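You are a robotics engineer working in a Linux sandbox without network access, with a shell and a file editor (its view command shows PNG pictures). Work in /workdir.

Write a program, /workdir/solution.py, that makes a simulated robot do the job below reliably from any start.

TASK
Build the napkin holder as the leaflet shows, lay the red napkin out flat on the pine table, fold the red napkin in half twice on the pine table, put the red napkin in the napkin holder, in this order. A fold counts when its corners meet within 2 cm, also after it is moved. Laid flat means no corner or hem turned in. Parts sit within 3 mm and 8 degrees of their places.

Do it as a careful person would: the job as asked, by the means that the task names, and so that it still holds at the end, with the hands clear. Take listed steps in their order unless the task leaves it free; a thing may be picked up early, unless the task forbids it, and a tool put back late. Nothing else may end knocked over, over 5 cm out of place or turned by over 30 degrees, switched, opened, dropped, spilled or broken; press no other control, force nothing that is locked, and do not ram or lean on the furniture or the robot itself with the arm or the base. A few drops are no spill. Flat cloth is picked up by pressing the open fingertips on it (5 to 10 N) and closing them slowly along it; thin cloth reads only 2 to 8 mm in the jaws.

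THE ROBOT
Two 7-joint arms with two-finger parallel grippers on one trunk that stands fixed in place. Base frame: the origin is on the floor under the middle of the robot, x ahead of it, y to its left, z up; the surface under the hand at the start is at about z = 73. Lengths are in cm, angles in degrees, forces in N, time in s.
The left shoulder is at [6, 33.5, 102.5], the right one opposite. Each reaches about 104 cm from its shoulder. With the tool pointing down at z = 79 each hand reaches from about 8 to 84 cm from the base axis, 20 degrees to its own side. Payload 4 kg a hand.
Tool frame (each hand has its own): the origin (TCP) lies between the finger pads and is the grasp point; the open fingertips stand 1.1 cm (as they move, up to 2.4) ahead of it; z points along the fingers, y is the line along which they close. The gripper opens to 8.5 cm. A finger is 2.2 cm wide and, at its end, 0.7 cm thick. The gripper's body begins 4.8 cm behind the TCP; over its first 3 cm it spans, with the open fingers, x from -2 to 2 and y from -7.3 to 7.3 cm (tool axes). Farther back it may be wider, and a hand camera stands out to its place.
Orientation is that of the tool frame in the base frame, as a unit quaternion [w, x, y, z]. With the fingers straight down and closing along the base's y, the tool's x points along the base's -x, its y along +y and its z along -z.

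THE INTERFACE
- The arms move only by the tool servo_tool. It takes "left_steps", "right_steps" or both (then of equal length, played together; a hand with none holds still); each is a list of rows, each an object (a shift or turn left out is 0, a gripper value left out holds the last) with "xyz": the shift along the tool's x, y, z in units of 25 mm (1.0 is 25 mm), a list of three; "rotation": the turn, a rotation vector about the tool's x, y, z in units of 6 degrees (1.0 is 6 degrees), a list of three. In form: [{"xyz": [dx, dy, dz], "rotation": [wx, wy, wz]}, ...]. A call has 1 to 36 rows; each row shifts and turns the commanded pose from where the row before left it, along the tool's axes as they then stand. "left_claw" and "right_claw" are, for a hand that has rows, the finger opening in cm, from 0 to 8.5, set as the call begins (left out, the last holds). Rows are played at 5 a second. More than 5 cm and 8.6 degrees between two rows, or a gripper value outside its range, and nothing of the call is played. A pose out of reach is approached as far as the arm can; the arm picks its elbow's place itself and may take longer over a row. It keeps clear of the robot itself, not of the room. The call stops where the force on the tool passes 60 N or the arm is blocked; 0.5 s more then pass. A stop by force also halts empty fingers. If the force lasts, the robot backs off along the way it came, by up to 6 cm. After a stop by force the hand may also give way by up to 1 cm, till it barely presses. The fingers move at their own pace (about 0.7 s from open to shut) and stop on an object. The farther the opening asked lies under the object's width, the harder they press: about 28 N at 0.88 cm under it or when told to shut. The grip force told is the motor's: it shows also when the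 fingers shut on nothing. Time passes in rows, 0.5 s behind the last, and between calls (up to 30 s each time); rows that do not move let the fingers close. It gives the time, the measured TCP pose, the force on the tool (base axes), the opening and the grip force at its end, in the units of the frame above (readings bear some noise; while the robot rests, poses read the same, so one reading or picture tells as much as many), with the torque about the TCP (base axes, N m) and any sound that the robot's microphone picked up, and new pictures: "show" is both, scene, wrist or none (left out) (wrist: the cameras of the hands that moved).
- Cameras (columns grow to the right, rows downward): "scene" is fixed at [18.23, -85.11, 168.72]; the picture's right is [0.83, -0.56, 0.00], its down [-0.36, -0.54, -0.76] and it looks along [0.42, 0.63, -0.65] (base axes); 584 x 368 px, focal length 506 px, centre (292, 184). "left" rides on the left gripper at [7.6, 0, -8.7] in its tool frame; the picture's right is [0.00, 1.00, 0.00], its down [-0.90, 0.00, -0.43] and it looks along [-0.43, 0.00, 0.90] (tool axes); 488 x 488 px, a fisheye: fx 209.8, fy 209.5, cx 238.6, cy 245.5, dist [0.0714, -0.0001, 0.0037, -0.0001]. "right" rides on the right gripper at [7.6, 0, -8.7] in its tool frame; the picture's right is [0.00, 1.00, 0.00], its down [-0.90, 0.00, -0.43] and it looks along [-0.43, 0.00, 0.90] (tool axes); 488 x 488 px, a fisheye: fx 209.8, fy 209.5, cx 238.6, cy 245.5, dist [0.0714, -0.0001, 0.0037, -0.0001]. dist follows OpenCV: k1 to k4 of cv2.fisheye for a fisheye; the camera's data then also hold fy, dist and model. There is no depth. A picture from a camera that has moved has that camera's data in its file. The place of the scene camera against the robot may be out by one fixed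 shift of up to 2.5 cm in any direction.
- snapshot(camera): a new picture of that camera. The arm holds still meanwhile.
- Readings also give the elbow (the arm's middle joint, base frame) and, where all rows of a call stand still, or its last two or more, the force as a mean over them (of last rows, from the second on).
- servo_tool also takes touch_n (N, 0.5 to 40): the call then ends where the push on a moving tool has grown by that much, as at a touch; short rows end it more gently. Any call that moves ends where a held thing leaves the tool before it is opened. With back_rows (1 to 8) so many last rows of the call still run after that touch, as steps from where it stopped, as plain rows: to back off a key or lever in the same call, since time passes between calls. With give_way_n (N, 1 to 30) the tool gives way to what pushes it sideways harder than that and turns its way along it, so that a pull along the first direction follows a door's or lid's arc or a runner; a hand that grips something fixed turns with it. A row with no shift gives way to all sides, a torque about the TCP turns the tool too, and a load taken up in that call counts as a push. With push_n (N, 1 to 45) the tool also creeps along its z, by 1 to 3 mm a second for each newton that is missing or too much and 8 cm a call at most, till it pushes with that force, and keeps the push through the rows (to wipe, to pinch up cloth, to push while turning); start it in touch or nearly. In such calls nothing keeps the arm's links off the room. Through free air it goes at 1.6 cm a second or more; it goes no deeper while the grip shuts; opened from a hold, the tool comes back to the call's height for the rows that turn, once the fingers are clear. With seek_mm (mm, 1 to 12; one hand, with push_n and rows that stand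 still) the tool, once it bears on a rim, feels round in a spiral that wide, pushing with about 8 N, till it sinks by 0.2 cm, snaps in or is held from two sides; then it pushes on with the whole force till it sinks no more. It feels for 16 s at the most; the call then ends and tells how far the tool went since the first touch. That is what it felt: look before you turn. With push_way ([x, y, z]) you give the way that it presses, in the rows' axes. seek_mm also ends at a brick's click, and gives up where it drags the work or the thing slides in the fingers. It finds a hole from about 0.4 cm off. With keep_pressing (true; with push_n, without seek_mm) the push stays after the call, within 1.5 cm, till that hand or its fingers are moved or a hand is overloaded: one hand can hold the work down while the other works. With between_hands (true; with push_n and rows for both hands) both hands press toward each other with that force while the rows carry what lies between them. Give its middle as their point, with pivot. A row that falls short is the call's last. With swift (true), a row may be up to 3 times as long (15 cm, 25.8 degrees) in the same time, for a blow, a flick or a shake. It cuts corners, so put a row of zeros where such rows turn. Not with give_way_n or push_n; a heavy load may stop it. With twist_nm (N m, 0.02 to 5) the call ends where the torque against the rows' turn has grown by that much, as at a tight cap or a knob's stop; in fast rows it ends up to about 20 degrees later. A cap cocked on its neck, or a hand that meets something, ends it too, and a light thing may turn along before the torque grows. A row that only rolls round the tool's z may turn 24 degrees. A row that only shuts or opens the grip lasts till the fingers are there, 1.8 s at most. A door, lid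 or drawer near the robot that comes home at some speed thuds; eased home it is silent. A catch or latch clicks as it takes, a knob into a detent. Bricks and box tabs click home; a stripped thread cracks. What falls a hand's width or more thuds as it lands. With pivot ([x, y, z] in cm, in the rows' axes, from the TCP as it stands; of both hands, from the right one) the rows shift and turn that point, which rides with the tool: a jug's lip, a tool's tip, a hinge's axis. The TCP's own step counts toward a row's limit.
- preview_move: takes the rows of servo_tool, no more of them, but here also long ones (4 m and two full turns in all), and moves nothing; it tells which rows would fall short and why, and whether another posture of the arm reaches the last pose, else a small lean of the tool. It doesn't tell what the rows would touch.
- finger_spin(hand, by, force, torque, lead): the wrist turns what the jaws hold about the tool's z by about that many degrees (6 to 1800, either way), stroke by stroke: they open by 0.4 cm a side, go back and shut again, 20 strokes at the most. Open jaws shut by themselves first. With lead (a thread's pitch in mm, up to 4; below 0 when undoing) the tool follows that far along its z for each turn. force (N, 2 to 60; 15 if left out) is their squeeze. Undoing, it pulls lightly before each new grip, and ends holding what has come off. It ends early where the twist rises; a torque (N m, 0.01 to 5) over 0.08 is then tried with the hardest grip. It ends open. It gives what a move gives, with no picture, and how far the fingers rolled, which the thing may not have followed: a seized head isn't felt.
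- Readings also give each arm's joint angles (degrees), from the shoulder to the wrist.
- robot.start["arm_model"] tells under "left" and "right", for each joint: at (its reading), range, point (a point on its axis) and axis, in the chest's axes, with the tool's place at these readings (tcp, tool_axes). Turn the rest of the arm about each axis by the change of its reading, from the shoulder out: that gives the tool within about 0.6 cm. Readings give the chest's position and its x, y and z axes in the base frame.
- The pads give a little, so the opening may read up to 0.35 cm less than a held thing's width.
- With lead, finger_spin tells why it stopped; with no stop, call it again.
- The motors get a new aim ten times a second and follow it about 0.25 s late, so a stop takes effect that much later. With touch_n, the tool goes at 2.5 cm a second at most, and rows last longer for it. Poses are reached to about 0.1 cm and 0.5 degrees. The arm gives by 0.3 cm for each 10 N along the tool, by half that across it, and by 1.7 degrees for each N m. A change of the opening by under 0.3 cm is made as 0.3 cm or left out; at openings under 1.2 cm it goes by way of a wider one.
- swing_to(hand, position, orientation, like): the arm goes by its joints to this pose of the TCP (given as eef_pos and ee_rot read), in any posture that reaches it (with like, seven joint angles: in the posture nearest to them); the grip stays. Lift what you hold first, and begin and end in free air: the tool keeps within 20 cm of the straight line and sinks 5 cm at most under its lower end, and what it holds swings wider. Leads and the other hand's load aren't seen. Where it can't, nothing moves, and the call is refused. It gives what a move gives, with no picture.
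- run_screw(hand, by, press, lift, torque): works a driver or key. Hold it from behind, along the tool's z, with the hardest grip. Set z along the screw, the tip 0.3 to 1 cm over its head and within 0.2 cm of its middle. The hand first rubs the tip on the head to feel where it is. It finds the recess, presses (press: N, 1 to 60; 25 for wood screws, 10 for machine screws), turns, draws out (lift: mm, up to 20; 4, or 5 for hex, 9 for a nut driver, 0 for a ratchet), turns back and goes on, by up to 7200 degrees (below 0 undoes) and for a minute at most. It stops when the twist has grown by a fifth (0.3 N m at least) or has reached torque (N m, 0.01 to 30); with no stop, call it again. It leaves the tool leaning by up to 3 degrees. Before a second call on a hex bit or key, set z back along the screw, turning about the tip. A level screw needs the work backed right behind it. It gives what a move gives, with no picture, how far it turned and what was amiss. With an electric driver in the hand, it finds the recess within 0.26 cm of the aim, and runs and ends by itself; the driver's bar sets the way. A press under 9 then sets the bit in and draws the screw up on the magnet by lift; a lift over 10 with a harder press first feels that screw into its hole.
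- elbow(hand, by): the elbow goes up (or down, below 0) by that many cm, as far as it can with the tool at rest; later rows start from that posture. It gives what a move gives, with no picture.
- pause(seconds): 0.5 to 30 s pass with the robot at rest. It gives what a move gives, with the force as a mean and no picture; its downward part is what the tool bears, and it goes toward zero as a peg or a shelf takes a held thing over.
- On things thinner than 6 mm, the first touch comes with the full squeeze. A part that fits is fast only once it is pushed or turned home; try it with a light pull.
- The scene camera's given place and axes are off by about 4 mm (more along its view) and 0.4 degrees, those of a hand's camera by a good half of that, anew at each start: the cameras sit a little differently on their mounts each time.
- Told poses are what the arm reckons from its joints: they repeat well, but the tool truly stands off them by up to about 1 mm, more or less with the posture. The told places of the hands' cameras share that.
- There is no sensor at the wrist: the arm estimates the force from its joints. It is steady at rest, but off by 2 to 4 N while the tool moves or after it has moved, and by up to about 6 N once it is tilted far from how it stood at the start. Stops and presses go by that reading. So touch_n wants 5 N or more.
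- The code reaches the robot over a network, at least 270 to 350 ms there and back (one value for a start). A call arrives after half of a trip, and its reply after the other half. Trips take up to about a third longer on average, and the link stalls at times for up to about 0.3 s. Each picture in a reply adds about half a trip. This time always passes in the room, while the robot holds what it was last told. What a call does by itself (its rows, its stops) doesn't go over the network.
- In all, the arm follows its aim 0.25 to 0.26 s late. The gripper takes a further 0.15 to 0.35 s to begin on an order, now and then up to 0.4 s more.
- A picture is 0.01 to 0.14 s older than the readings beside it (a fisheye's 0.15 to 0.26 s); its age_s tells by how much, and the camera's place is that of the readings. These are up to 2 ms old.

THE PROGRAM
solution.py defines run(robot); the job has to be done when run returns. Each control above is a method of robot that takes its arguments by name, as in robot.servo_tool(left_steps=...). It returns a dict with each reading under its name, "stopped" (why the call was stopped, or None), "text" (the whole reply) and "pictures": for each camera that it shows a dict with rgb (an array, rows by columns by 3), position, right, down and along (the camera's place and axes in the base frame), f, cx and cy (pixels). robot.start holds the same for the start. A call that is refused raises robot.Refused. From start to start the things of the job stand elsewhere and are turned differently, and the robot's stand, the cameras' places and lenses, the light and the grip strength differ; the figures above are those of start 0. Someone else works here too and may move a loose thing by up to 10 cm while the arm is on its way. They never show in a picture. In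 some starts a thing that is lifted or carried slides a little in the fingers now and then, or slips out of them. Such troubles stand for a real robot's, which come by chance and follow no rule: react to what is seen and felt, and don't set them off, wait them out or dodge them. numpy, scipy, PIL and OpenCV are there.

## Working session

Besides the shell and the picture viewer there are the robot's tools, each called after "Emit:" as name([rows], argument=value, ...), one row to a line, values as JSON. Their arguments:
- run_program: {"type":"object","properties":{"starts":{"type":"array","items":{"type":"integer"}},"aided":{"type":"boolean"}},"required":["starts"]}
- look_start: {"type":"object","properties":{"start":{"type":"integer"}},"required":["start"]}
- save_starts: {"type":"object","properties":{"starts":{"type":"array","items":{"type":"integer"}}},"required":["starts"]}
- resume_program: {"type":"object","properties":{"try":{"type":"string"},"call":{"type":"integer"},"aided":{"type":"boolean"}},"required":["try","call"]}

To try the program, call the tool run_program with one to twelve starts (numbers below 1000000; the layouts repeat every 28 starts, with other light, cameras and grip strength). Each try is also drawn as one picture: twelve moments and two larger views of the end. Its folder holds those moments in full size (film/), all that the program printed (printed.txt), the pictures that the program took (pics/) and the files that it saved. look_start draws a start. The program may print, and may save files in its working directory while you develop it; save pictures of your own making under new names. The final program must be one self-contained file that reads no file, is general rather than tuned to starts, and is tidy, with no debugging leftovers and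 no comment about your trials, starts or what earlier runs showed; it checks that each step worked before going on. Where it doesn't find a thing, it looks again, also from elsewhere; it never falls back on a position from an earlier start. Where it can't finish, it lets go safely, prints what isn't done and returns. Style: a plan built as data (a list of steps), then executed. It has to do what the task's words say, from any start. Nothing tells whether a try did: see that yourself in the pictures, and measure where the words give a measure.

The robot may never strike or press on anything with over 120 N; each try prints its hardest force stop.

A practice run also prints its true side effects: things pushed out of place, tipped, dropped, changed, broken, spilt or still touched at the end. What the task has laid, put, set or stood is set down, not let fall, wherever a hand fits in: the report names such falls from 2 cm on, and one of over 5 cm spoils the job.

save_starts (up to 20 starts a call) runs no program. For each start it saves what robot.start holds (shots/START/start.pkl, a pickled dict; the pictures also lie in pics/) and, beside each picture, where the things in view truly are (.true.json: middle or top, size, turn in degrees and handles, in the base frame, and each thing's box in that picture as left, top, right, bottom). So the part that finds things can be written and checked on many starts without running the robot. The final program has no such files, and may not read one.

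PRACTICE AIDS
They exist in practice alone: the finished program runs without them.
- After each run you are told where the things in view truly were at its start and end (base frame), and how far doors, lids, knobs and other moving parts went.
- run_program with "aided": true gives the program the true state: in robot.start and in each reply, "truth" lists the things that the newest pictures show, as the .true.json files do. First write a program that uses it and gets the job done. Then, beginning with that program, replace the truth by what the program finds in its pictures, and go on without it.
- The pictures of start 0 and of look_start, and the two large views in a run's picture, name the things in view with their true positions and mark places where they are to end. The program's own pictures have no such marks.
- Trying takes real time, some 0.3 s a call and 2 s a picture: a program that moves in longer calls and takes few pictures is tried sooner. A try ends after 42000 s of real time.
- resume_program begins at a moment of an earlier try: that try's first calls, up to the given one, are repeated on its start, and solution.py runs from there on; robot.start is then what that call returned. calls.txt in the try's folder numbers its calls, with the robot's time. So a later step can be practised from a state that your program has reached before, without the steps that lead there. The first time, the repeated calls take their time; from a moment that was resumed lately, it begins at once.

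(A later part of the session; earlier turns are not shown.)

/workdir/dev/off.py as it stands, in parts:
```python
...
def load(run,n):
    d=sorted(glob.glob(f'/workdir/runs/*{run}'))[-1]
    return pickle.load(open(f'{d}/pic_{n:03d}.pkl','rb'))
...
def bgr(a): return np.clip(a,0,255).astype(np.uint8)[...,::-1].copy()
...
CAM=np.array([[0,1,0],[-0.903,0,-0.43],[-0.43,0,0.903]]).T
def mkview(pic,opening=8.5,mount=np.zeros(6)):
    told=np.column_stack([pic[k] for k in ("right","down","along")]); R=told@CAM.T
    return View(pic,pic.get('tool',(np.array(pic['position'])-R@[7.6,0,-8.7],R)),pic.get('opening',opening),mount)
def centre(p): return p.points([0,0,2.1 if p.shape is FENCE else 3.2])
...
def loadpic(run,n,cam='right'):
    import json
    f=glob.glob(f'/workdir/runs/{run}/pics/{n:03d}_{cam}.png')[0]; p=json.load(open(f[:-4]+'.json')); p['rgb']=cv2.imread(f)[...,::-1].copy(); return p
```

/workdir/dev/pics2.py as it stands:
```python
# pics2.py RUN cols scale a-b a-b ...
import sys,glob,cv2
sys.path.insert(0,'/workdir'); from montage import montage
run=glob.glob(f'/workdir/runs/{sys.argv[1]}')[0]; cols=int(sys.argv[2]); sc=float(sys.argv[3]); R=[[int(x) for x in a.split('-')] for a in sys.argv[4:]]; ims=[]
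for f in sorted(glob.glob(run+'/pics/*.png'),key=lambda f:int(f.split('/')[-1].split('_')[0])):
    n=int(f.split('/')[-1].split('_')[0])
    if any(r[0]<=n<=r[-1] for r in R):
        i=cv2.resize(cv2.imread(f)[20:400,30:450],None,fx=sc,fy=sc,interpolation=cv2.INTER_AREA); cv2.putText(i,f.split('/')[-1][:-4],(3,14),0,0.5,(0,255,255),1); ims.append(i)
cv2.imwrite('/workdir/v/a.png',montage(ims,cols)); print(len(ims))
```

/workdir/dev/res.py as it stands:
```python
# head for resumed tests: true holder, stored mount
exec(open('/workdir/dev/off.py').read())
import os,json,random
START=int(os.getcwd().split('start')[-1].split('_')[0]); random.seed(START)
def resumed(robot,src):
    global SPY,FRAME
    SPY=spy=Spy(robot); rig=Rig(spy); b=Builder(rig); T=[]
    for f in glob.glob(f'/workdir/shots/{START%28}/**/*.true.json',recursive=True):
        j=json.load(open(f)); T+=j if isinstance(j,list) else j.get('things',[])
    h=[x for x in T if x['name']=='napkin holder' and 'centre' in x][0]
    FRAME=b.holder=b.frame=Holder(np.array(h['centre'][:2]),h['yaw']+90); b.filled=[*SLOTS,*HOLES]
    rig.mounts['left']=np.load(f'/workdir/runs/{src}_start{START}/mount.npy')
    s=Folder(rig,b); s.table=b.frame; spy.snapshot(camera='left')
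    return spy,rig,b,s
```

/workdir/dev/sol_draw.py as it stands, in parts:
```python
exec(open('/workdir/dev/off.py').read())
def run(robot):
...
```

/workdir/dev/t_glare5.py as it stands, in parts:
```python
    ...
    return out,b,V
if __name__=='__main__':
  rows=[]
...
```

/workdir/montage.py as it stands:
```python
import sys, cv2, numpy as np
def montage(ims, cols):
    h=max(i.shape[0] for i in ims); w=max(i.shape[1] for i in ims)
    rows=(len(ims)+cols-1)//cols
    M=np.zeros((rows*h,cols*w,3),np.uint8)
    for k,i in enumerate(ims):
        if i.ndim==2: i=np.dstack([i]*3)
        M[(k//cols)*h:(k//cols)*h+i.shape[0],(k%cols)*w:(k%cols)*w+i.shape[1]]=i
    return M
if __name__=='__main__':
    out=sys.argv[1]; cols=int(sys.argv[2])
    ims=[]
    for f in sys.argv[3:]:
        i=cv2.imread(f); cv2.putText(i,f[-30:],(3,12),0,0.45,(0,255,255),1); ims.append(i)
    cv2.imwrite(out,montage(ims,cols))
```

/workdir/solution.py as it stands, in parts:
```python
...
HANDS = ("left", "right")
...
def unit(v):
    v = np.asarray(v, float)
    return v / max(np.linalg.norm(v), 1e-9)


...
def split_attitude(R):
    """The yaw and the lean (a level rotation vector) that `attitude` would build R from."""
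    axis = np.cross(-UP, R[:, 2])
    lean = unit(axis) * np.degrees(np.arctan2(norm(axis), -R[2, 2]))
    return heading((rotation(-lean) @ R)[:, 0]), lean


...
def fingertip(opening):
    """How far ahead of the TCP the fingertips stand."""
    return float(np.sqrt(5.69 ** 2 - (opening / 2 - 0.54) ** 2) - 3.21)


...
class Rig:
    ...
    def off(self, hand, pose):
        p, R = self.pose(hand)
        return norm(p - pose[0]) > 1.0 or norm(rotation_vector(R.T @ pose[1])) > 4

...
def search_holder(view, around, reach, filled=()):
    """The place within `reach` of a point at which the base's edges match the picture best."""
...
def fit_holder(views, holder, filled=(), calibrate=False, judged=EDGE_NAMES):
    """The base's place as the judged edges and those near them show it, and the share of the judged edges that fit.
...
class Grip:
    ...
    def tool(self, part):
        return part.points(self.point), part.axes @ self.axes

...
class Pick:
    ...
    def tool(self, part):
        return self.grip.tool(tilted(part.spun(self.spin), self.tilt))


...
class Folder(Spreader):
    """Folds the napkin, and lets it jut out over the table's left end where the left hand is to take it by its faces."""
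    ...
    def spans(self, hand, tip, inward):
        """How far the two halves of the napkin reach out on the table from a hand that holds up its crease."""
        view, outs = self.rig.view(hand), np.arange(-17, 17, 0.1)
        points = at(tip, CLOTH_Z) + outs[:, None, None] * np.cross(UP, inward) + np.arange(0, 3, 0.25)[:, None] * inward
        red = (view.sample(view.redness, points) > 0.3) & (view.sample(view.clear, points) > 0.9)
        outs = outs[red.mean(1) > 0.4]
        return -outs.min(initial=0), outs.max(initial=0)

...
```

Emit:
run_program(starts=[1180,1181,1182,1183,1184,1185,1186,1187,1188,1189,1190,1191])

```text
start 1180: the program ran to its end; ended at 724 s after 356 calls; force stops 0; side effects: none; picture: runs/086_start1180/film.png
truly, at the start (base frame, cm): napkin holder middle [65.2, -2.2, 75.0], turned -92.0 degrees; long picket fence middle [77.8, -27.8, 76.3], turned -80.0 degrees; long picket fence middle [71.8, -25.2, 76.3], turned -92.0 degrees; long picket fence middle [67.7, -22.2, 76.3], turned -93.0 degrees; turned green tree middle [68.7, -34.4, 76.2], turned 47.0 degrees; turned green tree middle [57.8, -21.2, 77.4], turned -11.0 degrees; turned green tree middle [50.5, -22.7, 77.4], turned 43.0 degrees; turned green tree middle [52.9, -28.6, 77.4], turned -92.0 degrees; red napkin middle [71.5, 34.7, 74.6], its own corners [[75.7, 36.5, 73.1], [77.1, 28.7, 76.3], [69.4, 20.7, 73.4], [62.2, 46.0, 73.1]], 38% lying open; pine table top [61.4, -23.4, 73.0], turned -92.0 degrees; napkin holder top [65.2, -2.2, 75.8], turned -92.0 degrees; green t-shirt middle [73.1, -60.6, 76.3], its own corners (two of the hem, then the upper outer ends) [[66.6, -61.1, 73.1], [71.4, -60.8, 73.1], [76.2, -70.7, 73.1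], [67.9, -53.2, 73.1]], the middle of its top edge [80.9, -62.2, 73.2], 19% lying open
truly, at the end (base frame, cm): napkin holder middle [65.1, -2.2, 75.0], turned -92.0 degrees; long picket fence middle [64.6, -13.3, 77.1], turned -2.0 degrees; long picket fence middle [65.5, 9.1, 77.1], turned 178.0 degrees; long picket fence middle [76.3, -2.6, 77.1], turned -92.0 degrees; turned green tree middle [53.5, -13.0, 78.2], turned 84.0 degrees; turned green tree middle [76.7, 8.6, 78.2], turned -2.0 degrees; turned green tree middle [54.3, 9.4, 78.2], turned 77.0 degrees; turned green tree middle [75.8, -13.8, 78.2], turned -56.0 degrees; red napkin middle [65.0, -1.1, 76.2], its own corners [[58.6, 6.7, 75.9], [58.4, 6.3, 76.0], [58.6, 6.7, 75.8], [58.4, 5.9, 76.5]], 25% lying open; pine table top [61.4, -23.4, 73.0], turned -92.0 degrees; napkin holder top [65.1, -2.2, 75.8], turned -92.0 degrees; brown project board middle [65.0, -10.5, 73.6], turned -92.0 degrees; green t-shirt middle [73.1, -60.6, 76.3], its own corners (two of the hem, then the upper outer ends) [[66.6, -61.1, 73.1], [71.4, -60.8, 73.1], [76.2, -70.7, 73.1], [67.9, -53.2, 73.1]], the middle of its top edge [80.9, -62.2, 73.2], 19% lying open
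All steps are done.

start 1181: the program ran to its end; ended at 862 s after 403 calls; force stops 0; side effects: none; picture: runs/086_start1181/film.png
truly, at the start (base frame, cm): napkin holder middle [62.9, -7.4, 75.0], turned -91.0 degrees; long picket fence middle [70.8, -43.3, 73.6], turned -159.0 degrees; long picket fence middle [57.2, -39.8, 76.0], turned 121.0 degrees; long picket fence middle [64.6, -30.3, 76.3], turned -91.0 degrees; turned green tree middle [74.4, -28.5, 77.4], turned 94.0 degrees; turned green tree middle [56.7, -26.8, 77.4], turned -174.0 degrees; turned green tree middle [45.0, -20.8, 76.2], turned -70.0 degrees; turned green tree middle [40.8, -32.4, 74.3], turned 117.0 degrees; red napkin middle [70.7, 29.2, 74.7], its own corners [[73.6, 33.2, 73.0], [77.6, 27.4, 75.1], [71.3, 16.2, 73.1], [62.1, 37.6, 73.8]], 32% lying open; pine table top [59.4, -28.7, 73.0], turned -91.0 degrees; napkin holder top [62.9, -7.4, 75.8], turned -91.0 degrees; brown project board middle [62.8, -15.7, 73.6], turned -91.0 degrees
truly, at the end (base frame, cm): napkin holder middle [62.5, -7.6, 75.0], turned -90.0 degrees; long picket fence middle [62.4, -18.8, 77.1], turned 0.0 degrees; long picket fence middle [73.7, -7.7, 77.1], turned -90.0 degrees; long picket fence middle [62.5, 3.6, 77.1], turned 180.0 degrees; turned green tree middle [73.7, 3.5, 78.2], turned 119.0 degrees; turned green tree middle [73.7, -18.9, 78.2], turned -165.0 degrees; turned green tree middle [51.3, 3.6, 78.2], turned -27.0 degrees; turned green tree middle [51.2, -18.8, 78.2], turned -143.0 degrees; red napkin middle [62.1, -5.6, 76.1], its own corners [[54.7, 1.4, 76.0], [54.7, 1.5, 75.9], [54.7, 1.6, 75.9], [55.0, 0.8, 76.4]], 25% lying open; pine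 table top [59.4, -28.7, 73.0], turned -91.0 degrees; napkin holder top [62.5, -7.6, 75.8], turned -90.0 degrees; brown project board middle [62.8, -15.7, 73.6], turned -91.0 degrees
All steps are done.

start 1182: the program ran to its end; ended at 4545 s after 1829 calls; force stops 0; side effects: none; picture: runs/086_start1182/film.png
truly, at the start (base frame, cm): napkin holder middle [68.2, -8.9, 75.0], turned -92.0 degrees; long picket fence middle [79.2, -29.3, 76.3], turned -56.0 degrees; long picket fence middle [65.0, -44.3, 75.7], turned -97.0 degrees; long picket fence middle [69.6, -31.8, 76.3], turned -92.0 degrees; turned green tree middle [60.5, -30.4, 77.4], turned -48.0 degrees; turned green tree middle [75.9, -37.3, 77.4], turned -90.0 degrees; turned green tree middle [46.4, -35.2, 76.2], turned -122.0 degrees; turned green tree middle [47.7, -27.6, 76.2], turned -95.0 degrees; red napkin middle [81.7, 31.3, 74.7], its own corners [[85.7, 34.0, 73.3], [87.1, 25.3, 73.1], [81.1, 24.4, 73.1], [73.5, 44.4, 73.2]], 33% lying open; pine table top [64.5, -30.1, 73.0], turned -92.0 degrees; napkin holder top [68.2, -8.9, 75.8], turned -92.0 degrees; brown project board middle [68.0, -17.2, 73.6], turned -92.0 degrees
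truly, at the end (base frame, cm): napkin holder middle [68.2, -9.2, 75.0], turned -91.0 degrees; long picket fence middle [68.4, 2.0, 77.1], turned 179.0 degrees; long picket fence middle [79.4, -9.5, 77.1], turned 89.0 degrees; long picket fence middle [67.9, -20.4, 77.1], turned 179.0 degrees; turned green tree middle [56.7, -20.1, 78.2], turned -9.0 degrees; turned green tree middle [57.2, 2.7, 78.3], turned -54.0 degrees; turned green tree middle [79.7, 1.7, 78.2], turned -113.0 degrees; turned green tree middle [79.1, -20.7, 78.2], turned -89.0 degrees; red napkin middle [47.1, 29.4, 73.4], its own corners [[35.3, 43.9, 73.1], [36.3, 14.0, 74.0], [60.4, 16.0, 74.5], [55.0, 45.3, 73.9]], 73% lying open; pine table top [64.5, -30.1, 73.0], turned -92.0 degrees; napkin holder top [68.2, -9.2, 75.8], turned -91.0 degrees; brown project board middle [68.0, -17.2, 73.6], turned -92.0 degrees
Not done: fold the napkin in half; fold the napkin in half again; put the napkin in the holder; see that the holder is still complete

start 1183: the program ran to its end; ended at 807 s after 377 calls; force stops 0; side effects: none; picture: runs/086_start1183/film.png
truly, at the start (base frame, cm): napkin holder middle [65.4, -14.5, 75.0], turned -97.0 degrees; long picket fence middle [58.1, -49.6, 73.6], turned 20.0 degrees; long picket fence middle [67.6, -40.7, 76.3], turned 112.0 degrees; long picket fence middle [74.4, -41.9, 76.3], turned 63.0 degrees; turned green tree middle [61.0, -34.4, 77.4], turned -56.0 degrees; turned green tree middle [59.7, -40.2, 77.4], turned -69.0 degrees; turned green tree middle [54.5, -34.1, 77.4], turned -164.0 degrees; turned green tree middle [47.8, -22.8, 76.2], turned -117.0 degrees; red napkin middle [76.7, 23.4, 74.6],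 its own corners [[79.9, 24.8, 73.1], [81.3, 17.2, 73.1], [73.6, 13.2, 73.1], [72.3, 35.4, 73.1]], 31% lying open; pine table top [60.5, -33.8, 73.0], turned -96.0 degrees; napkin holder top [65.4, -14.5, 75.8], turned -97.0 degrees; brown project board middle [64.5, -22.7, 73.6], turned -97.0 degrees
truly, at the end (base frame, cm): napkin holder middle [64.9, -14.7, 75.0], turned -96.0 degrees; long picket fence middle [63.7, -25.9, 77.1], turned 174.0 degrees; long picket fence middle [76.1, -16.0, 77.1], turned -96.0 degrees; long picket fence middle [66.1, -3.6, 77.1], turned -6.0 degrees; turned green tree middle [74.8, -27.1, 78.2], turned -92.0 degrees; turned green tree middle [55.0, -2.4, 78.2], turned -26.0 degrees; turned green tree middle [77.3, -4.9, 78.2], turned -142.0 degrees; turned green tree middle [52.6, -24.6, 78.2], turned -108.0 degrees; red napkin middle [65.1, -13.0, 76.3], its own corners [[58.6, -5.2, 76.4], [57.9, -6.1, 76.2], [58.4, -5.7, 75.9], [59.0, -5.9, 76.5]], 24% lying open; pine table top [60.5, -33.8, 73.0], turned -96.0 degrees; napkin holder top [64.9, -14.7, 75.8], turned -96.0 degrees; brown project board middle [64.5, -22.7, 73.6], turned -97.0 degrees
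All steps are done.

start 1184: the program ran to its end; ended at 811 s after 391 calls; force stops 0; side effects: none; picture: runs/086_start1184/film.png
truly, at the start (base frame, cm): napkin holder middle [66.1, -6.8, 75.0], turned -89.0 degrees; long picket fence middle [76.5, -41.9, 73.6], turned 163.0 degrees; long picket fence middle [63.2, -43.1, 75.1], turned -17.0 degrees; long picket fence middle [66.4, -27.4, 76.3], turned -113.0 degrees; turned green tree middle [74.7, -31.6, 77.4], turned 13.0 degrees; turned green tree middle [60.3, -33.5, 77.4], turned 37.0 degrees; turned green tree middle [45.5, -32.0, 76.2], turned 172.0 degrees; turned green tree middle [54.9, -24.3, 77.4], turned -127.0 degrees; red napkin middle [71.9, 26.6, 74.7], its own corners [[75.7, 28.3, 73.0], [77.5, 20.5, 73.1], [70.6, 19.1, 73.0], [63.1, 38.8, 73.1]], 35% lying open; pine table top [63.5, -28.2, 73.0], turned -89.0 degrees; napkin holder top [66.1, -6.8, 75.8], turned -89.0 degrees; brown project board middle [66.3, -15.1, 73.6], turned -89.0 degrees
truly, at the end (base frame, cm): napkin holder middle [65.9, -7.3, 75.0], turned -89.0 degrees; long picket fence middle [66.2, -18.5, 77.1], turned 1.0 degrees; long picket fence middle [65.6, 3.9, 77.1], turned 1.0 degrees; long picket fence middle [77.1, -7.0, 77.1], turned -89.0 degrees; turned green tree middle [54.4, 3.6, 78.2], turned 49.0 degrees; turned green tree middle [76.8, 4.1, 78.2], turned 68.0 degrees; turned green tree middle [77.3, -18.2, 78.2], turned -173.0 degrees; turned green tree middle [54.9, -18.8, 78.2], turned -172.0 degrees; red napkin middle [65.3, -7.0, 76.5], its own corners [[58.4, 0.9, 76.0], [58.3, -0.2, 76.0], [58.6, -0.1, 75.9], [59.1, 0.3, 76.5]], 23% lying open; pine table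 top [63.5, -28.2, 73.0], turned -89.0 degrees; napkin holder top [65.9, -7.3, 75.8], turned -89.0 degrees; brown project board middle [66.3, -15.1, 73.6], turned -89.0 degrees; carton leaflet middle [66.6, 78.2, 86.3], turned -89.0 degrees
All steps are done.

start 1185: the program ran to its end; ended at 819 s after 382 calls; force stops 0; side effects: none; picture: runs/086_start1185/film.png
truly, at the start (base frame, cm): napkin holder middle [62.5, -2.6, 75.0], turned -87.0 degrees; long picket fence middle [76.3, -24.7, 76.3], turned -87.0 degrees; long picket fence middle [71.1, -24.9, 76.3], turned -87.0 degrees; long picket fence middle [62.0, -31.5, 76.3], turned -165.0 degrees; turned green tree middle [77.2, -40.9, 74.3], turned -1.0 degrees; turned green tree middle [59.3, -22.6, 77.4], turned 110.0 degrees; turned green tree middle [42.6, -24.1, 76.2], turned -164.0 degrees; turned green tree middle [46.6, -14.9, 76.2], turned -57.0 degrees; red napkin middle [74.1, 35.9, 74.7], its own corners [[76.6, 38.3, 73.1], [82.1, 32.9, 73.6], [71.5, 30.0, 73.1], [66.7, 46.8, 73.1]], 30% lying open; pine table top [61.0, -23.5, 73.0], turned -89.0 degrees; napkin holder top [62.5, -2.6, 75.8], turned -87.0 degrees; brown project board middle [63.0, -10.9, 73.6], turned -87.0 degrees
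truly, at the end (base frame, cm): napkin holder middle [62.0, -2.7, 75.0], turned -86.0 degrees; long picket fence middle [61.3, 8.5, 77.1], turned -176.0 degrees; long picket fence middle [62.8, -13.9, 77.1], turned -176.0 degrees; long picket fence middle [73.2, -2.0, 77.1], turned -86.0 degrees; turned green tree middle [51.6, -14.6, 78.2], turned 141.0 degrees; turned green tree middle [72.5, 9.2, 78.2], turned 136.0 degrees; turned green tree middle [74.0, -13.1, 78.2], turned -152.0 degrees; turned green tree middle [50.1, 7.8, 78.2], turned -9.0 degrees; red napkin middle [61.5, -1.2, 76.1], its own corners [[53.1, 5.1, 75.9], [53.1, 4.3, 75.9], [53.2, 4.7, 75.9], [53.3, 3.8, 76.3]], 26% lying open; pine table top [61.0, -23.5, 73.0], turned -89.0 degrees; napkin holder top [62.0, -2.7, 75.8], turned -86.0 degrees; brown project board middle [63.0, -10.9, 73.6], turned -87.0 degrees; green t-shirt middle [74.3, -60.2, 76.3], its own corners (two of the hem, then the upper outer ends) [[67.7, -60.9, 73.1], [72.6, -60.4, 73.1], [77.8, -70.1, 73.1], [68.8, -53.0, 73.1]], the middle of its top edge [82.1, -61.4, 73.2], 19% lying open
All steps are done.

start 1186: the program ran to its end; ended at 822 s after 378 calls; force stops 0; side effects: none; picture: runs/086_start1186/film.png
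truly, at the start (base frame, cm): napkin holder middle [70.2, -6.6, 75.0], turned -97.0 degrees; long picket fence middle [79.7, -30.8, 76.3], turned -97.0 degrees; long picket fence middle [74.6, -30.1, 76.3], turned -97.0 degrees; long picket fence middle [62.2, -34.8, 76.3], turned 70.0 degrees; turned green tree middle [70.4, -31.0, 77.4], turned 180.0 degrees; turned green tree middle [66.4, -41.1, 76.2], turned -111.0 degrees; turned green tree middle [51.1, -16.2, 76.2], turned -163.0 degrees; turned green tree middle [46.0, -30.4, 74.3], turned -47.0 degrees; red napkin middle [78.8, 30.2, 74.7], its own corners [[81.5, 31.1, 73.1], [85.4, 23.4, 73.1], [77.6, 22.0, 73.1], [74.0, 44.0, 73.2]], 32% lying open; pine table top [64.5, -27.3, 73.0], turned -97.0 degrees; napkin holder top [70.2, -6.6, 75.8], turned -97.0 degrees; brown project board middle [69.2, -14.8, 73.6], turned -97.0 degrees
truly, at the end (base frame, cm): napkin holder middle [70.1, -7.2, 75.0], turned -98.0 degrees; long picket fence middle [71.6, 4.0, 77.1], turned 172.0 degrees; long picket fence middle [68.5, -18.3, 77.1], turned 172.0 degrees; long picket fence middle [81.2, -8.7, 77.1], turned 82.0 degrees; turned green tree middle [79.6, -19.8, 78.2], turned -176.0 degrees; turned green tree middle [60.5, 5.4, 78.2], turned -141.0 degrees; turned green tree middle [82.7, 2.4, 78.2], turned -138.0 degrees; turned green tree middle [57.4, -16.8, 78.2], turned 34.0 degrees; red napkin middle [69.7, -6.6, 76.5], its own corners [[64.1, 2.0, 76.0], [63.7, 1.2, 75.9], [63.9, 1.4, 75.9], [64.4, 1.4, 76.3]], 23% lying open; pine table top [64.5, -27.3, 73.0], turned -97.0 degrees; napkin holder top [70.1, -7.2, 75.8], turned -98.0 degrees; brown project board middle [69.2, -14.8, 73.6], turned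 -97.0 degrees
All steps are done.

start 1187: the program ran to its end; ended at 923 s after 437 calls; force stops 0; side effects: none; picture: runs/086_start1187/film.png
truly, at the start (base frame, cm): napkin holder middle [64.1, -7.2, 75.0], turned -92.0 degrees; long picket fence middle [75.7, -30.5, 76.3], turned -92.0 degrees; long picket fence middle [69.5, -26.0, 76.3], turned -38.0 degrees; long picket fence middle [58.3, -32.1, 76.3], turned -6.0 degrees; turned green tree middle [67.2, -32.7, 77.4], turned -9.0 degrees; turned green tree middle [67.8, -41.5, 76.2], turned 38.0 degrees; turned green tree middle [44.4, -22.7, 76.2], turned -171.0 degrees; turned green tree middle [42.2, -29.1, 76.2], turned 77.0 degrees; red napkin middle [71.7, 30.3, 74.4], its own corners [[75.8, 33.6, 73.1], [79.2, 29.4, 75.8], [71.7, 15.4, 73.1], [62.1, 39.1, 73.1]], 37% lying open; pine table top [60.2, -28.4, 73.0], turned -92.0 degrees; napkin holder top [64.1, -7.2, 75.8], turned -92.0 degrees; brown project board middle [63.8, -15.5, 73.6], turned -92.0 degrees
truly, at the end (base frame, cm): napkin holder middle [64.1, -7.3, 75.0], turned -92.0 degrees; long picket fence middle [63.6, -18.5, 77.1], turned 178.0 degrees; long picket fence middle [64.5, 3.9, 77.1], turned -2.0 degrees; long picket fence middle [75.3, -7.8, 77.1], turned 88.0 degrees; turned green tree middle [75.7, 3.4, 78.2], turned 18.0 degrees; turned green tree middle [53.3, 4.3, 78.2], turned 166.0 degrees; turned green tree middle [74.8, -19.0, 78.2], turned -176.0 degrees; turned green tree middle [52.5, -18.1, 78.2], turned 87.0 degrees; red napkin middle [64.1, -6.2, 76.1], its own corners [[57.6, 1.3, 76.1], [57.0, 0.9, 76.0], [57.4, 1.1, 76.0], [57.3, 0.9, 76.9]], 26% lying open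; pine table top [60.2, -28.4, 73.0], turned -92.0 degrees; napkin holder top [64.1, -7.3, 75.8], turned -92.0 degrees; brown project board middle [63.8, -15.5, 73.6], turned -92.0 degrees
All steps are done.

start 1188: the program ran to its end; ended at 827 s after 380 calls; force stops 0; side effects: none; picture: runs/086_start1188/film.png
truly, at the start (base frame, cm): napkin holder middle [69.9, -11.6, 75.0], turned -101.0 degrees; long picket fence middle [77.0, -44.2, 76.3], turned 93.0 degrees; long picket fence middle [69.5, -33.8, 76.3], turned 117.0 degrees; long picket fence middle [65.2, -45.9, 75.8], turned -71.0 degrees; turned green tree middle [57.2, -45.8, 76.2], turned -74.0 degrees; turned green tree middle [59.0, -37.0, 77.4], turned 108.0 degrees; turned green tree middle [49.5, -21.6, 76.2], turned -150.0 degrees; turned green tree middle [44.6, -29.9, 76.2], turned 140.0 degrees; red napkin middle [86.1, 19.6, 74.5], its own corners [[90.6, 21.0, 73.1], [91.4, 12.1, 74.5], [79.2, 6.1, 73.4], [80.7, 33.7, 73.1]], 39% lying open; pine table top [62.8, -31.9, 73.0], turned -101.0 degrees; napkin holder top [69.9, -11.6, 75.8], turned -101.0 degrees; green t-shirt middle [68.3, -70.6, 76.3], its own corners (two of the hem, then the upper outer ends) [[61.8, -70.0, 73.1], [66.6, -70.4, 73.1], [69.7, -81.0, 73.1], [64.4, -62.4, 73.1]], the middle of its top edge [75.8, -73.4, 73.2], 19% lying open; brown project board middle [68.3, -19.8, 73.6], turned -101.0 degrees
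truly, at the end (base frame, cm): napkin holder middle [69.7, -12.0, 75.0], turned -101.0 degrees; long picket fence middle [67.5, -23.0, 77.1], turned 169.0 degrees; long picket fence middle [71.9, -1.1, 77.1], turned 169.0 degrees; long picket fence middle [80.7, -14.2, 77.1], turned 79.0 degrees; turned green tree middle [82.9, -3.3, 78.2], turned -37.0 degrees; turned green tree middle [56.5, -20.8, 78.2], turned 81.0 degrees; turned green tree middle [60.9, 1.2, 78.2], turned -24.0 degrees; turned green tree middle [78.5, -25.2, 78.2], turned 143.0 degrees; red napkin middle [70.1, -11.1, 76.1], its own corners [[64.9, -2.5, 76.1], [64.5, -2.5, 75.9], [65.0, -2.1, 75.9], [64.8, -3.0, 76.4]], 25% lying open; pine table top [62.8, -31.9, 73.0], turned -101.0 degrees; napkin holder top [69.7, -12.0, 75.8], turned -101.0 degrees; brown project board middle [68.3, -19.8, 73.6], turned -101.0 degrees
All steps are done.

start 1189: the program ran to its end; ended at 756 s after 344 calls; force stops 0; side effects: none; picture: runs/086_start1189/film.png
truly, at the start (base frame, cm): napkin holder middle [68.1, 1.0, 75.0], turned -86.0 degrees; long picket fence middle [82.3, -20.7, 76.3], turned -86.0 degrees; long picket fence middle [77.1, -21.1, 76.3], turned -86.0 degrees; long picket fence middle [74.5, -25.5, 76.3], turned 94.0 degrees; turned green tree middle [65.5, -20.2, 77.4], turned -90.0 degrees; turned green tree middle [67.0, -34.7, 76.2], turned 32.0 degrees; turned green tree middle [49.7, -24.0, 76.2], turned 84.0 degrees; turned green tree middle [55.5, -24.8, 77.4], turned -120.0 degrees; red napkin middle [73.9, 31.5, 74.4], its own corners [[77.2, 34.8, 73.1], [81.8, 27.8, 73.8], [73.1, 17.2, 73.2], [64.8, 41.3, 73.1]], 36% lying open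; pine table top [66.6, -20.4, 73.0], turned -86.0 degrees; napkin holder top [68.1, 1.0, 75.8], turned -86.0 degrees; brown project board middle [68.7, -7.2, 73.6], turned -86.0 degrees
truly, at the end (base frame, cm): napkin holder middle [66.6, 0.3, 75.0], turned -86.0 degrees; long picket fence middle [67.4, -10.9, 77.1], turned -176.0 degrees; long picket fence middle [65.8, 11.5, 77.1], turned -176.0 degrees; long picket fence middle [77.8, 1.1, 77.1], turned 94.0 degrees; turned green tree middle [54.7, 10.7, 78.2], turned -58.0 degrees; turned green tree middle [56.2, -11.6, 78.2], turned 50.0 degrees; turned green tree middle [77.0, 12.2, 78.2], turned 132.0 degrees; turned green tree middle [78.5, -10.1, 78.2], turned -109.0 degrees; red napkin middle [66.0, 1.5, 76.1], its own corners [[58.4, 8.5, 76.2], [58.2, 7.7, 76.0], [58.3, 8.0, 75.9], [58.7, 7.9, 76.3]], 25% lying open; pine table top [66.6, -20.4, 73.0], turned -86.0 degrees; napkin holder top [66.6, 0.3, 75.8], turned -86.0 degrees; brown project board middle [68.7, -7.2, 73.6], turned -86.0 degrees
All steps are done.

start 1190: the program ran to its end; ended at 736 s after 358 calls; force stops 0; side effects: none; picture: runs/086_start1190/film.png
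truly, at the start (base frame, cm): napkin holder middle [65.2, -10.3, 75.0], turned -88.0 degrees; long picket fence middle [78.3, -29.6, 76.3], turned 93.0 degrees; long picket fence middle [73.2, -32.8, 76.3], turned -88.0 degrees; long picket fence middle [68.0, -33.0, 76.3], turned -88.0 degrees; turned green tree middle [62.8, -35.7, 77.4], turned 69.0 degrees; turned green tree middle [68.9, -44.1, 76.2], turned 151.0 degrees; turned green tree middle [54.6, -36.4, 77.4], turned 168.0 degrees; turned green tree middle [48.9, -35.5, 76.2], turned 84.0 degrees; red napkin middle [67.3, 22.0, 74.9], its own corners [[70.7, 26.0, 73.1], [73.5, 18.5, 73.3], [69.5, 11.4, 73.1], [58.7, 30.3, 73.3]], 31% lying open; pine table top [62.8, -31.7, 73.0], turned -88.0 degrees; napkin holder top [65.2, -10.3, 75.8], turned -88.0 degrees; brown project board middle [65.4, -18.6, 73.6], turned -88.0 degrees
truly, at the end (base frame, cm): napkin holder middle [65.2, -10.6, 75.0], turned -88.0 degrees; long picket fence middle [65.5, -21.7, 77.1], turned 2.0 degrees; long picket fence middle [64.8, 0.6, 77.1], turned 2.0 degrees; long picket fence middle [76.4, -10.2, 77.1], turned 92.0 degrees; turned green tree middle [76.0, 1.0, 78.2], turned 77.0 degrees; turned green tree middle [54.4, -22.1, 78.2], turned -110.0 degrees; turned green tree middle [76.7, -21.4, 78.2], turned -166.0 degrees; turned green tree middle [53.7, 0.3, 78.2], turned 110.0 degrees; red napkin middle [64.6, -9.4, 76.1], its own corners [[57.3, -2.1, 76.5], [57.0, -2.8, 76.0], [57.4, -2.6, 75.9], [57.5, -3.0, 76.5]], 25% lying open; pine table top [62.8, -31.7, 73.0], turned -88.0 degrees; napkin holder top [65.2, -10.6, 75.8], turned -88.0 degrees; brown project board middle [65.5, -18.6, 73.6], turned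 -88.0 degrees; carton leaflet middle [64.6, 74.8, 86.3], turned -88.0 degrees
All steps are done.

start 1191: the program ran to its end; ended at 874 s after 398 calls; force stops 0; side effects: none; picture: runs/086_start1191/film.png
truly, at the start (base frame, cm): napkin holder middle [69.5, -4.5, 75.0], turned -96.0 degrees; long picket fence middle [74.9, -37.5, 75.1], turned 177.0 degrees; long picket fence middle [74.2, -28.0, 76.3], turned -96.0 degrees; long picket fence middle [69.1, -27.4, 76.3], turned -96.0 degrees; turned green tree middle [63.4, -27.3, 77.4], turned -3.0 degrees; turned green tree middle [61.3, -38.9, 76.2], turned -24.0 degrees; turned green tree middle [49.9, -25.1, 76.2], turned -20.0 degrees; turned green tree middle [57.0, -26.8, 77.4], turned 33.0 degrees; red napkin middle [77.9, 33.4, 74.7], its own corners [[81.5, 34.7, 73.1], [83.5, 26.4, 73.1], [75.2, 25.6, 73.1], [74.9, 46.6, 73.1]], 31% lying open; pine table top [64.1, -25.3, 73.0], turned -96.0 degrees; napkin holder top [69.5, -4.5, 75.8], turned -96.0 degrees; brown project board middle [68.6, -12.8, 73.6], turned -96.0 degrees
truly, at the end (base frame, cm): napkin holder middle [69.4, -4.8, 75.0], turned -97.0 degrees; long picket fence middle [80.6, -6.3, 77.1], turned -97.0 degrees; long picket fence middle [70.9, 6.3, 77.1], turned 173.0 degrees; long picket fence middle [68.0, -15.9, 77.1], turned 173.0 degrees; turned green tree middle [82.0, 4.8, 78.2], turned 12.0 degrees; turned green tree middle [59.8, 7.7, 78.2], turned 93.0 degrees; turned green tree middle [56.9, -14.5, 78.2], turned 11.0 degrees; turned green tree middle [79.1, -17.4, 78.2], turned 32.0 degrees; red napkin middle [69.3, -3.4, 76.1], its own corners [[62.2, 4.6, 76.5], [62.2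, 3.9, 76.0], [62.5, 4.1, 75.9], [62.8, 3.5, 76.6]], 26% lying open; pine table top [64.1, -25.3, 73.0], turned -96.0 degrees; napkin holder top [69.4, -4.8, 75.8], turned -97.0 degrees; brown project board middle [68.6, -12.8, 73.6], turned -96.0 degrees; green t-shirt middle [72.7, -63.4, 76.3], its own corners (two of the hem, then the upper outer ends) [[66.1, -63.3, 73.1], [71.0, -63.4, 73.1], [74.9, -73.7, 73.1], [68.1, -55.6, 73.1]], the middle of its top edge [80.4, -65.6, 73.2], 19% lying open
All steps are done.
```

```bash
cd /workdir && cmp solution.py dev/final_v3.py && cat > dev/t_tent.py <<'EOF'
exec(open('/workdir/dev/off.py').read())
import sys
def nums(run,cam): return sorted(int(f.split('/')[-1].split('_')[0]) for f in glob.glob(f'runs/{run}/pics/*_{cam}.png'))
def mount(run,cam):
    ns=nums(run,cam); vs=[mkview(loadpic(run,n,cam)) for n in ns[1:4]]; H,sh=fit_holder(vs,search_holder(vs[0],(65,-5),20),calibrate=True); return vs[0].mount,sh
def pose(run,n,cam):
    import json; p=json.load(open(f'runs/{run}/pics/{n:03d}_{cam}.json'))
    R=np.column_stack([p[k] for k in ("right","down","along")])@CAM.T; return np.array(p['position'])-R@[7.6,0,-8.7],R
def tents(run):
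    L,Rr=nums(run,'left'),nums(run,'right'); out=[]
    for n in L:
        if n+1 in Rr:
            tips=[p+fingertip(0)*R[:,2] for p,R in (pose(run,n,'left'),pose(run,n+1,'right'))]
            if abs(tips[0][2]-80)<1: out.append((n,tips))
    return out
class FR:
    def __init__(s,vs): s.vs=vs
    def view(s,h): return s.vs[h]
if __name__=='__main__':
  ims=[]
  for run in sys.argv[1:]:
    M={c:mount(run,c) for c in HANDS}; print(run,{c:(m.round(2).tolist(),round(s,2)) for c,(m,s) in M.items()})
    for n,tips in tents(run):
        vs={c:mkview(loadpic(run,n+k,c),0.25,M[c][0]) for k,c in enumerate(HANDS)}
        f=Folder(FR(vs),None); sp=[f.spans(h,t,unit(o-t)) for h,t,o in zip(HANDS,tips,tips[::-1])]
        print(' ',n,np.round(sp,1).tolist(),round(np.ptp(sp),1),[np.round(split_attitude(vs[h].tool[1])[1]).tolist() for h in HANDS],[round(split_attitude(vs[h].tool[1])[0]) for h in HANDS])
        ims+=[cv2.resize(bgr(vs[h].rgb)[20:400,30:450],None,fx=.48,fy=.48,interpolation=cv2.INTER_AREA) for h in HANDS]
  cv2.imwrite('v/a.png',montage(ims,8))
EOF
python dev/t_tent.py 086_start1182
```

```text
086_start1182 {'left': ([-0.13, -0.23, -0.06, -0.08, 0.02, 0.29], np.float64(0.98)), 'right': ([0.0, -0.14, -0.41, -0.21, 0.1, -0.22], np.float64(0.97))}
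  473 [[11.7, 11.1], [11.1, 10.9]] 0.8 [[0.0, -0.0, 0.0], [0.0, -0.0, 0.0]] [87, 87]
  686 [[10.9, 10.7], [10.7, 11.2]] 0.5 [[0.0, -0.0, 0.0], [-0.0, -0.0, 0.0]] [91, 90]
  992 [[11.9, 10.8], [10.8, 10.9]] 1.1 [[-0.0, 0.0, 0.0], [-0.0, 0.0, 0.0]] [86, 86]
  1519 [[12.3, 9.9], [11.1, 10.5]] 2.4 [[0.0, -0.0, 0.0], [-0.0, 0.0, 0.0]] [88, 89]
  1573 [[12.6, 10.0], [10.8, 10.4]] 2.6 [[0.0, 0.0, -0.0], [0.0, -0.0, 0.0]] [85, 84]
  1628 [[12.9, 10.0], [10.7, 10.6]] 2.9 [[-0.0, -0.0, 0.0], [0.0, 0.0, -0.0]] [87, 87]
  1683 [[12.3, 9.6], [10.8, 10.6]] 2.7 [[-0.0, 0.0, 0.0], [0.0, -0.0, 0.0]] [90, 90]
  1737 [[13.1, 10.9], [10.8, 10.7]] 2.4 [[-0.0, 0.0, 0.0], [0.0, 0.0, -0.0]] [87, 87]
  1792 [[12.5, 9.7], [10.7, 10.5]] 2.8 [[0.0, 0.0, -0.0], [0.0, -0.0, 0.0]] [86, 87]
  1847 [[12.5, 10.0], [10.9, 10.8]] 2.5 [[-0.0, -0.0, 0.0], [-0.0, 0.0, 0.0]] [85, 85]
  1901 [[12.1, 9.8], [10.9, 10.5]] 2.3 [[0.0, 0.0, -0.0], [-0.0, -0.0, 0.0]] [90, 90]
```

View /workdir/v/a.png

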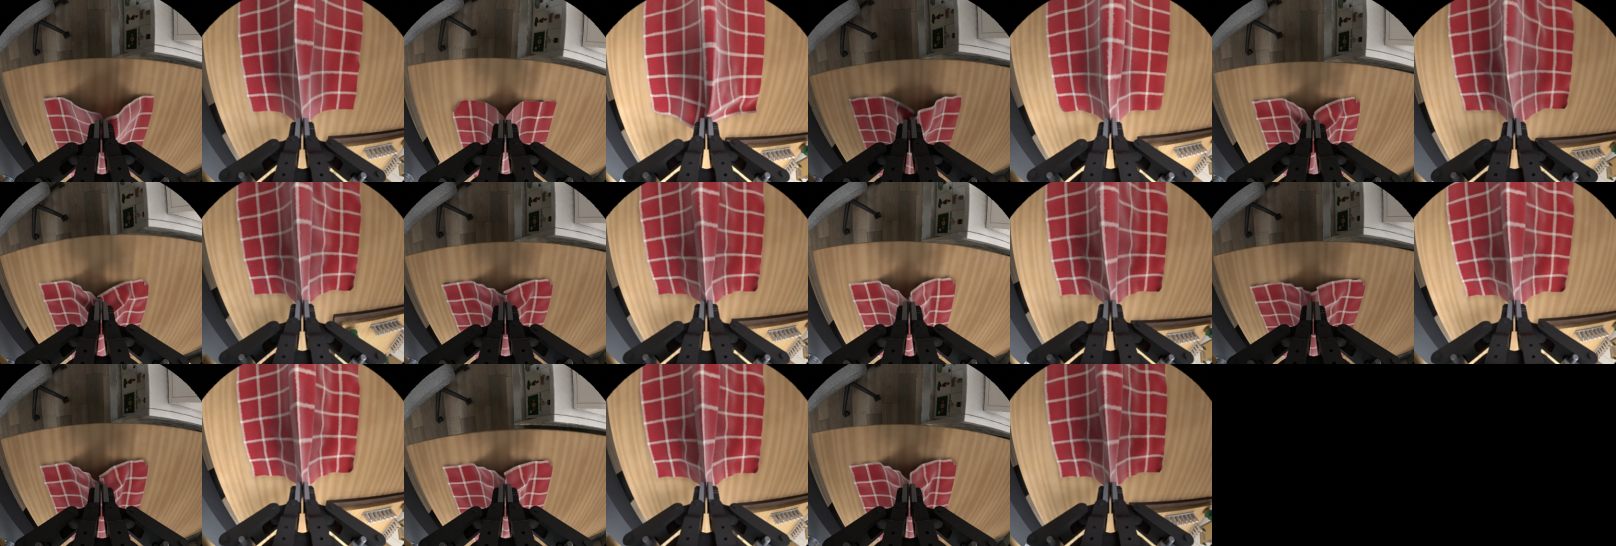

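```bash
cd /workdir && python dev/pics2.py 086_start1182 7 0.55 460-520 672-745 980-1045 1505-1575 | tail -1
```

```text
55
```

View /workdir/v/a.png

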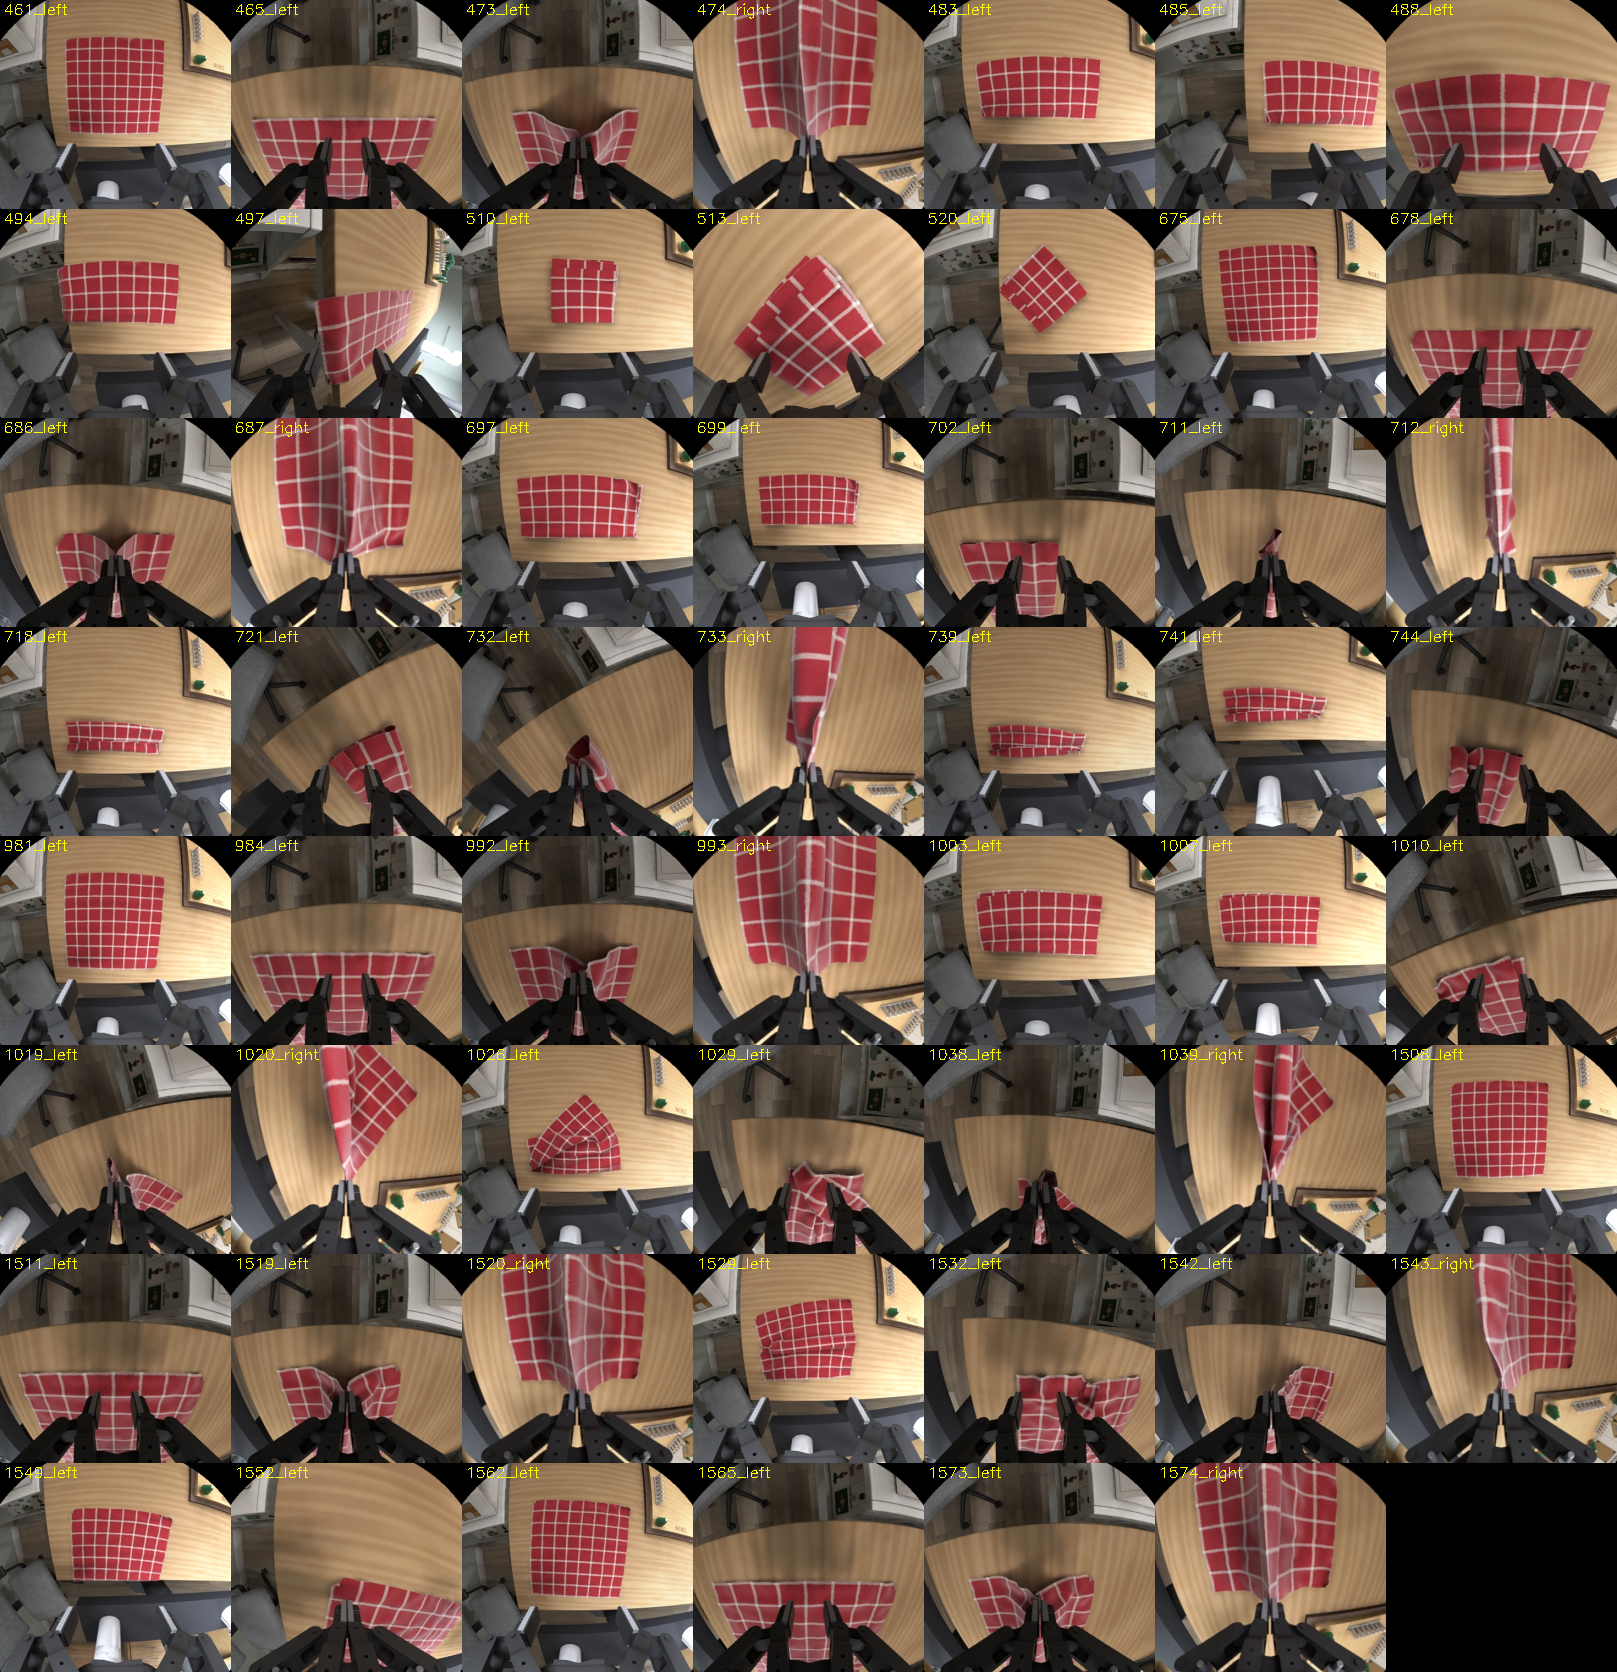

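```bash
cd /workdir && python - <<'EOF'
import glob,re,numpy as np
n=0
for f in sorted(glob.glob('runs/0[67]*/log.txt')):
    if f<'runs/067': continue
    T=[round(float(np.ptp(eval(l.split('tent 7')[1]))),1) for l in open(f) if '>> tent 7' in l]
    n+=bool(T)
    if T and max(T)>1.4: print(f.split('/')[1],T)
print(n)
EOF
timeout 400 python dev/t_tent.py $(cd runs; ls -d 076* 086* | grep -v "1145\|1182") | awk '/start/{printf "\n%s:",$1;next}{printf " %s",$6}'; echo
for d in runs/086*; do echo -n "$(stat -c %y $d/calls.txt | cut -c12-16) "; done; echo; cat dev/sol_res.py
```

```text
074_start1137 [2.7, 0.7]
44

076_start1140: 0.7 1.0 2.7 2.6 0.6
076_start1141: 0.2
076_start1142: 0.2 0.5
076_start1143: 2.5 0.7
076_start1144: 0.2
076_start1146: 0.2
076_start1147: 0.5
076_start1148: 0.3 0.7
076_start1149: 0.1
076_start1150: 0.1
076_start1151: 0.1
086_start1180: 0.8
086_start1181: 0.3
086_start1183: 0.2
086_start1184: 0.5
086_start1185: 0.2
086_start1186: 0.6
086_start1187: 0.1
086_start1188: 0.2
086_start1189: 0.2
086_start1190: 0.1
086_start1191: 0.6
00:00 00:00 00:00 00:00 00:00 00:00 00:00 00:00 00:00 00:00 00:00 00:00 
exec(open('/workdir/dev/res.py').read())
def run(robot):
    spy,rig,b,s=resumed(robot,'074')
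    print([x.name for x in execute(make_plan(b,s)[9:11],rig)])
```

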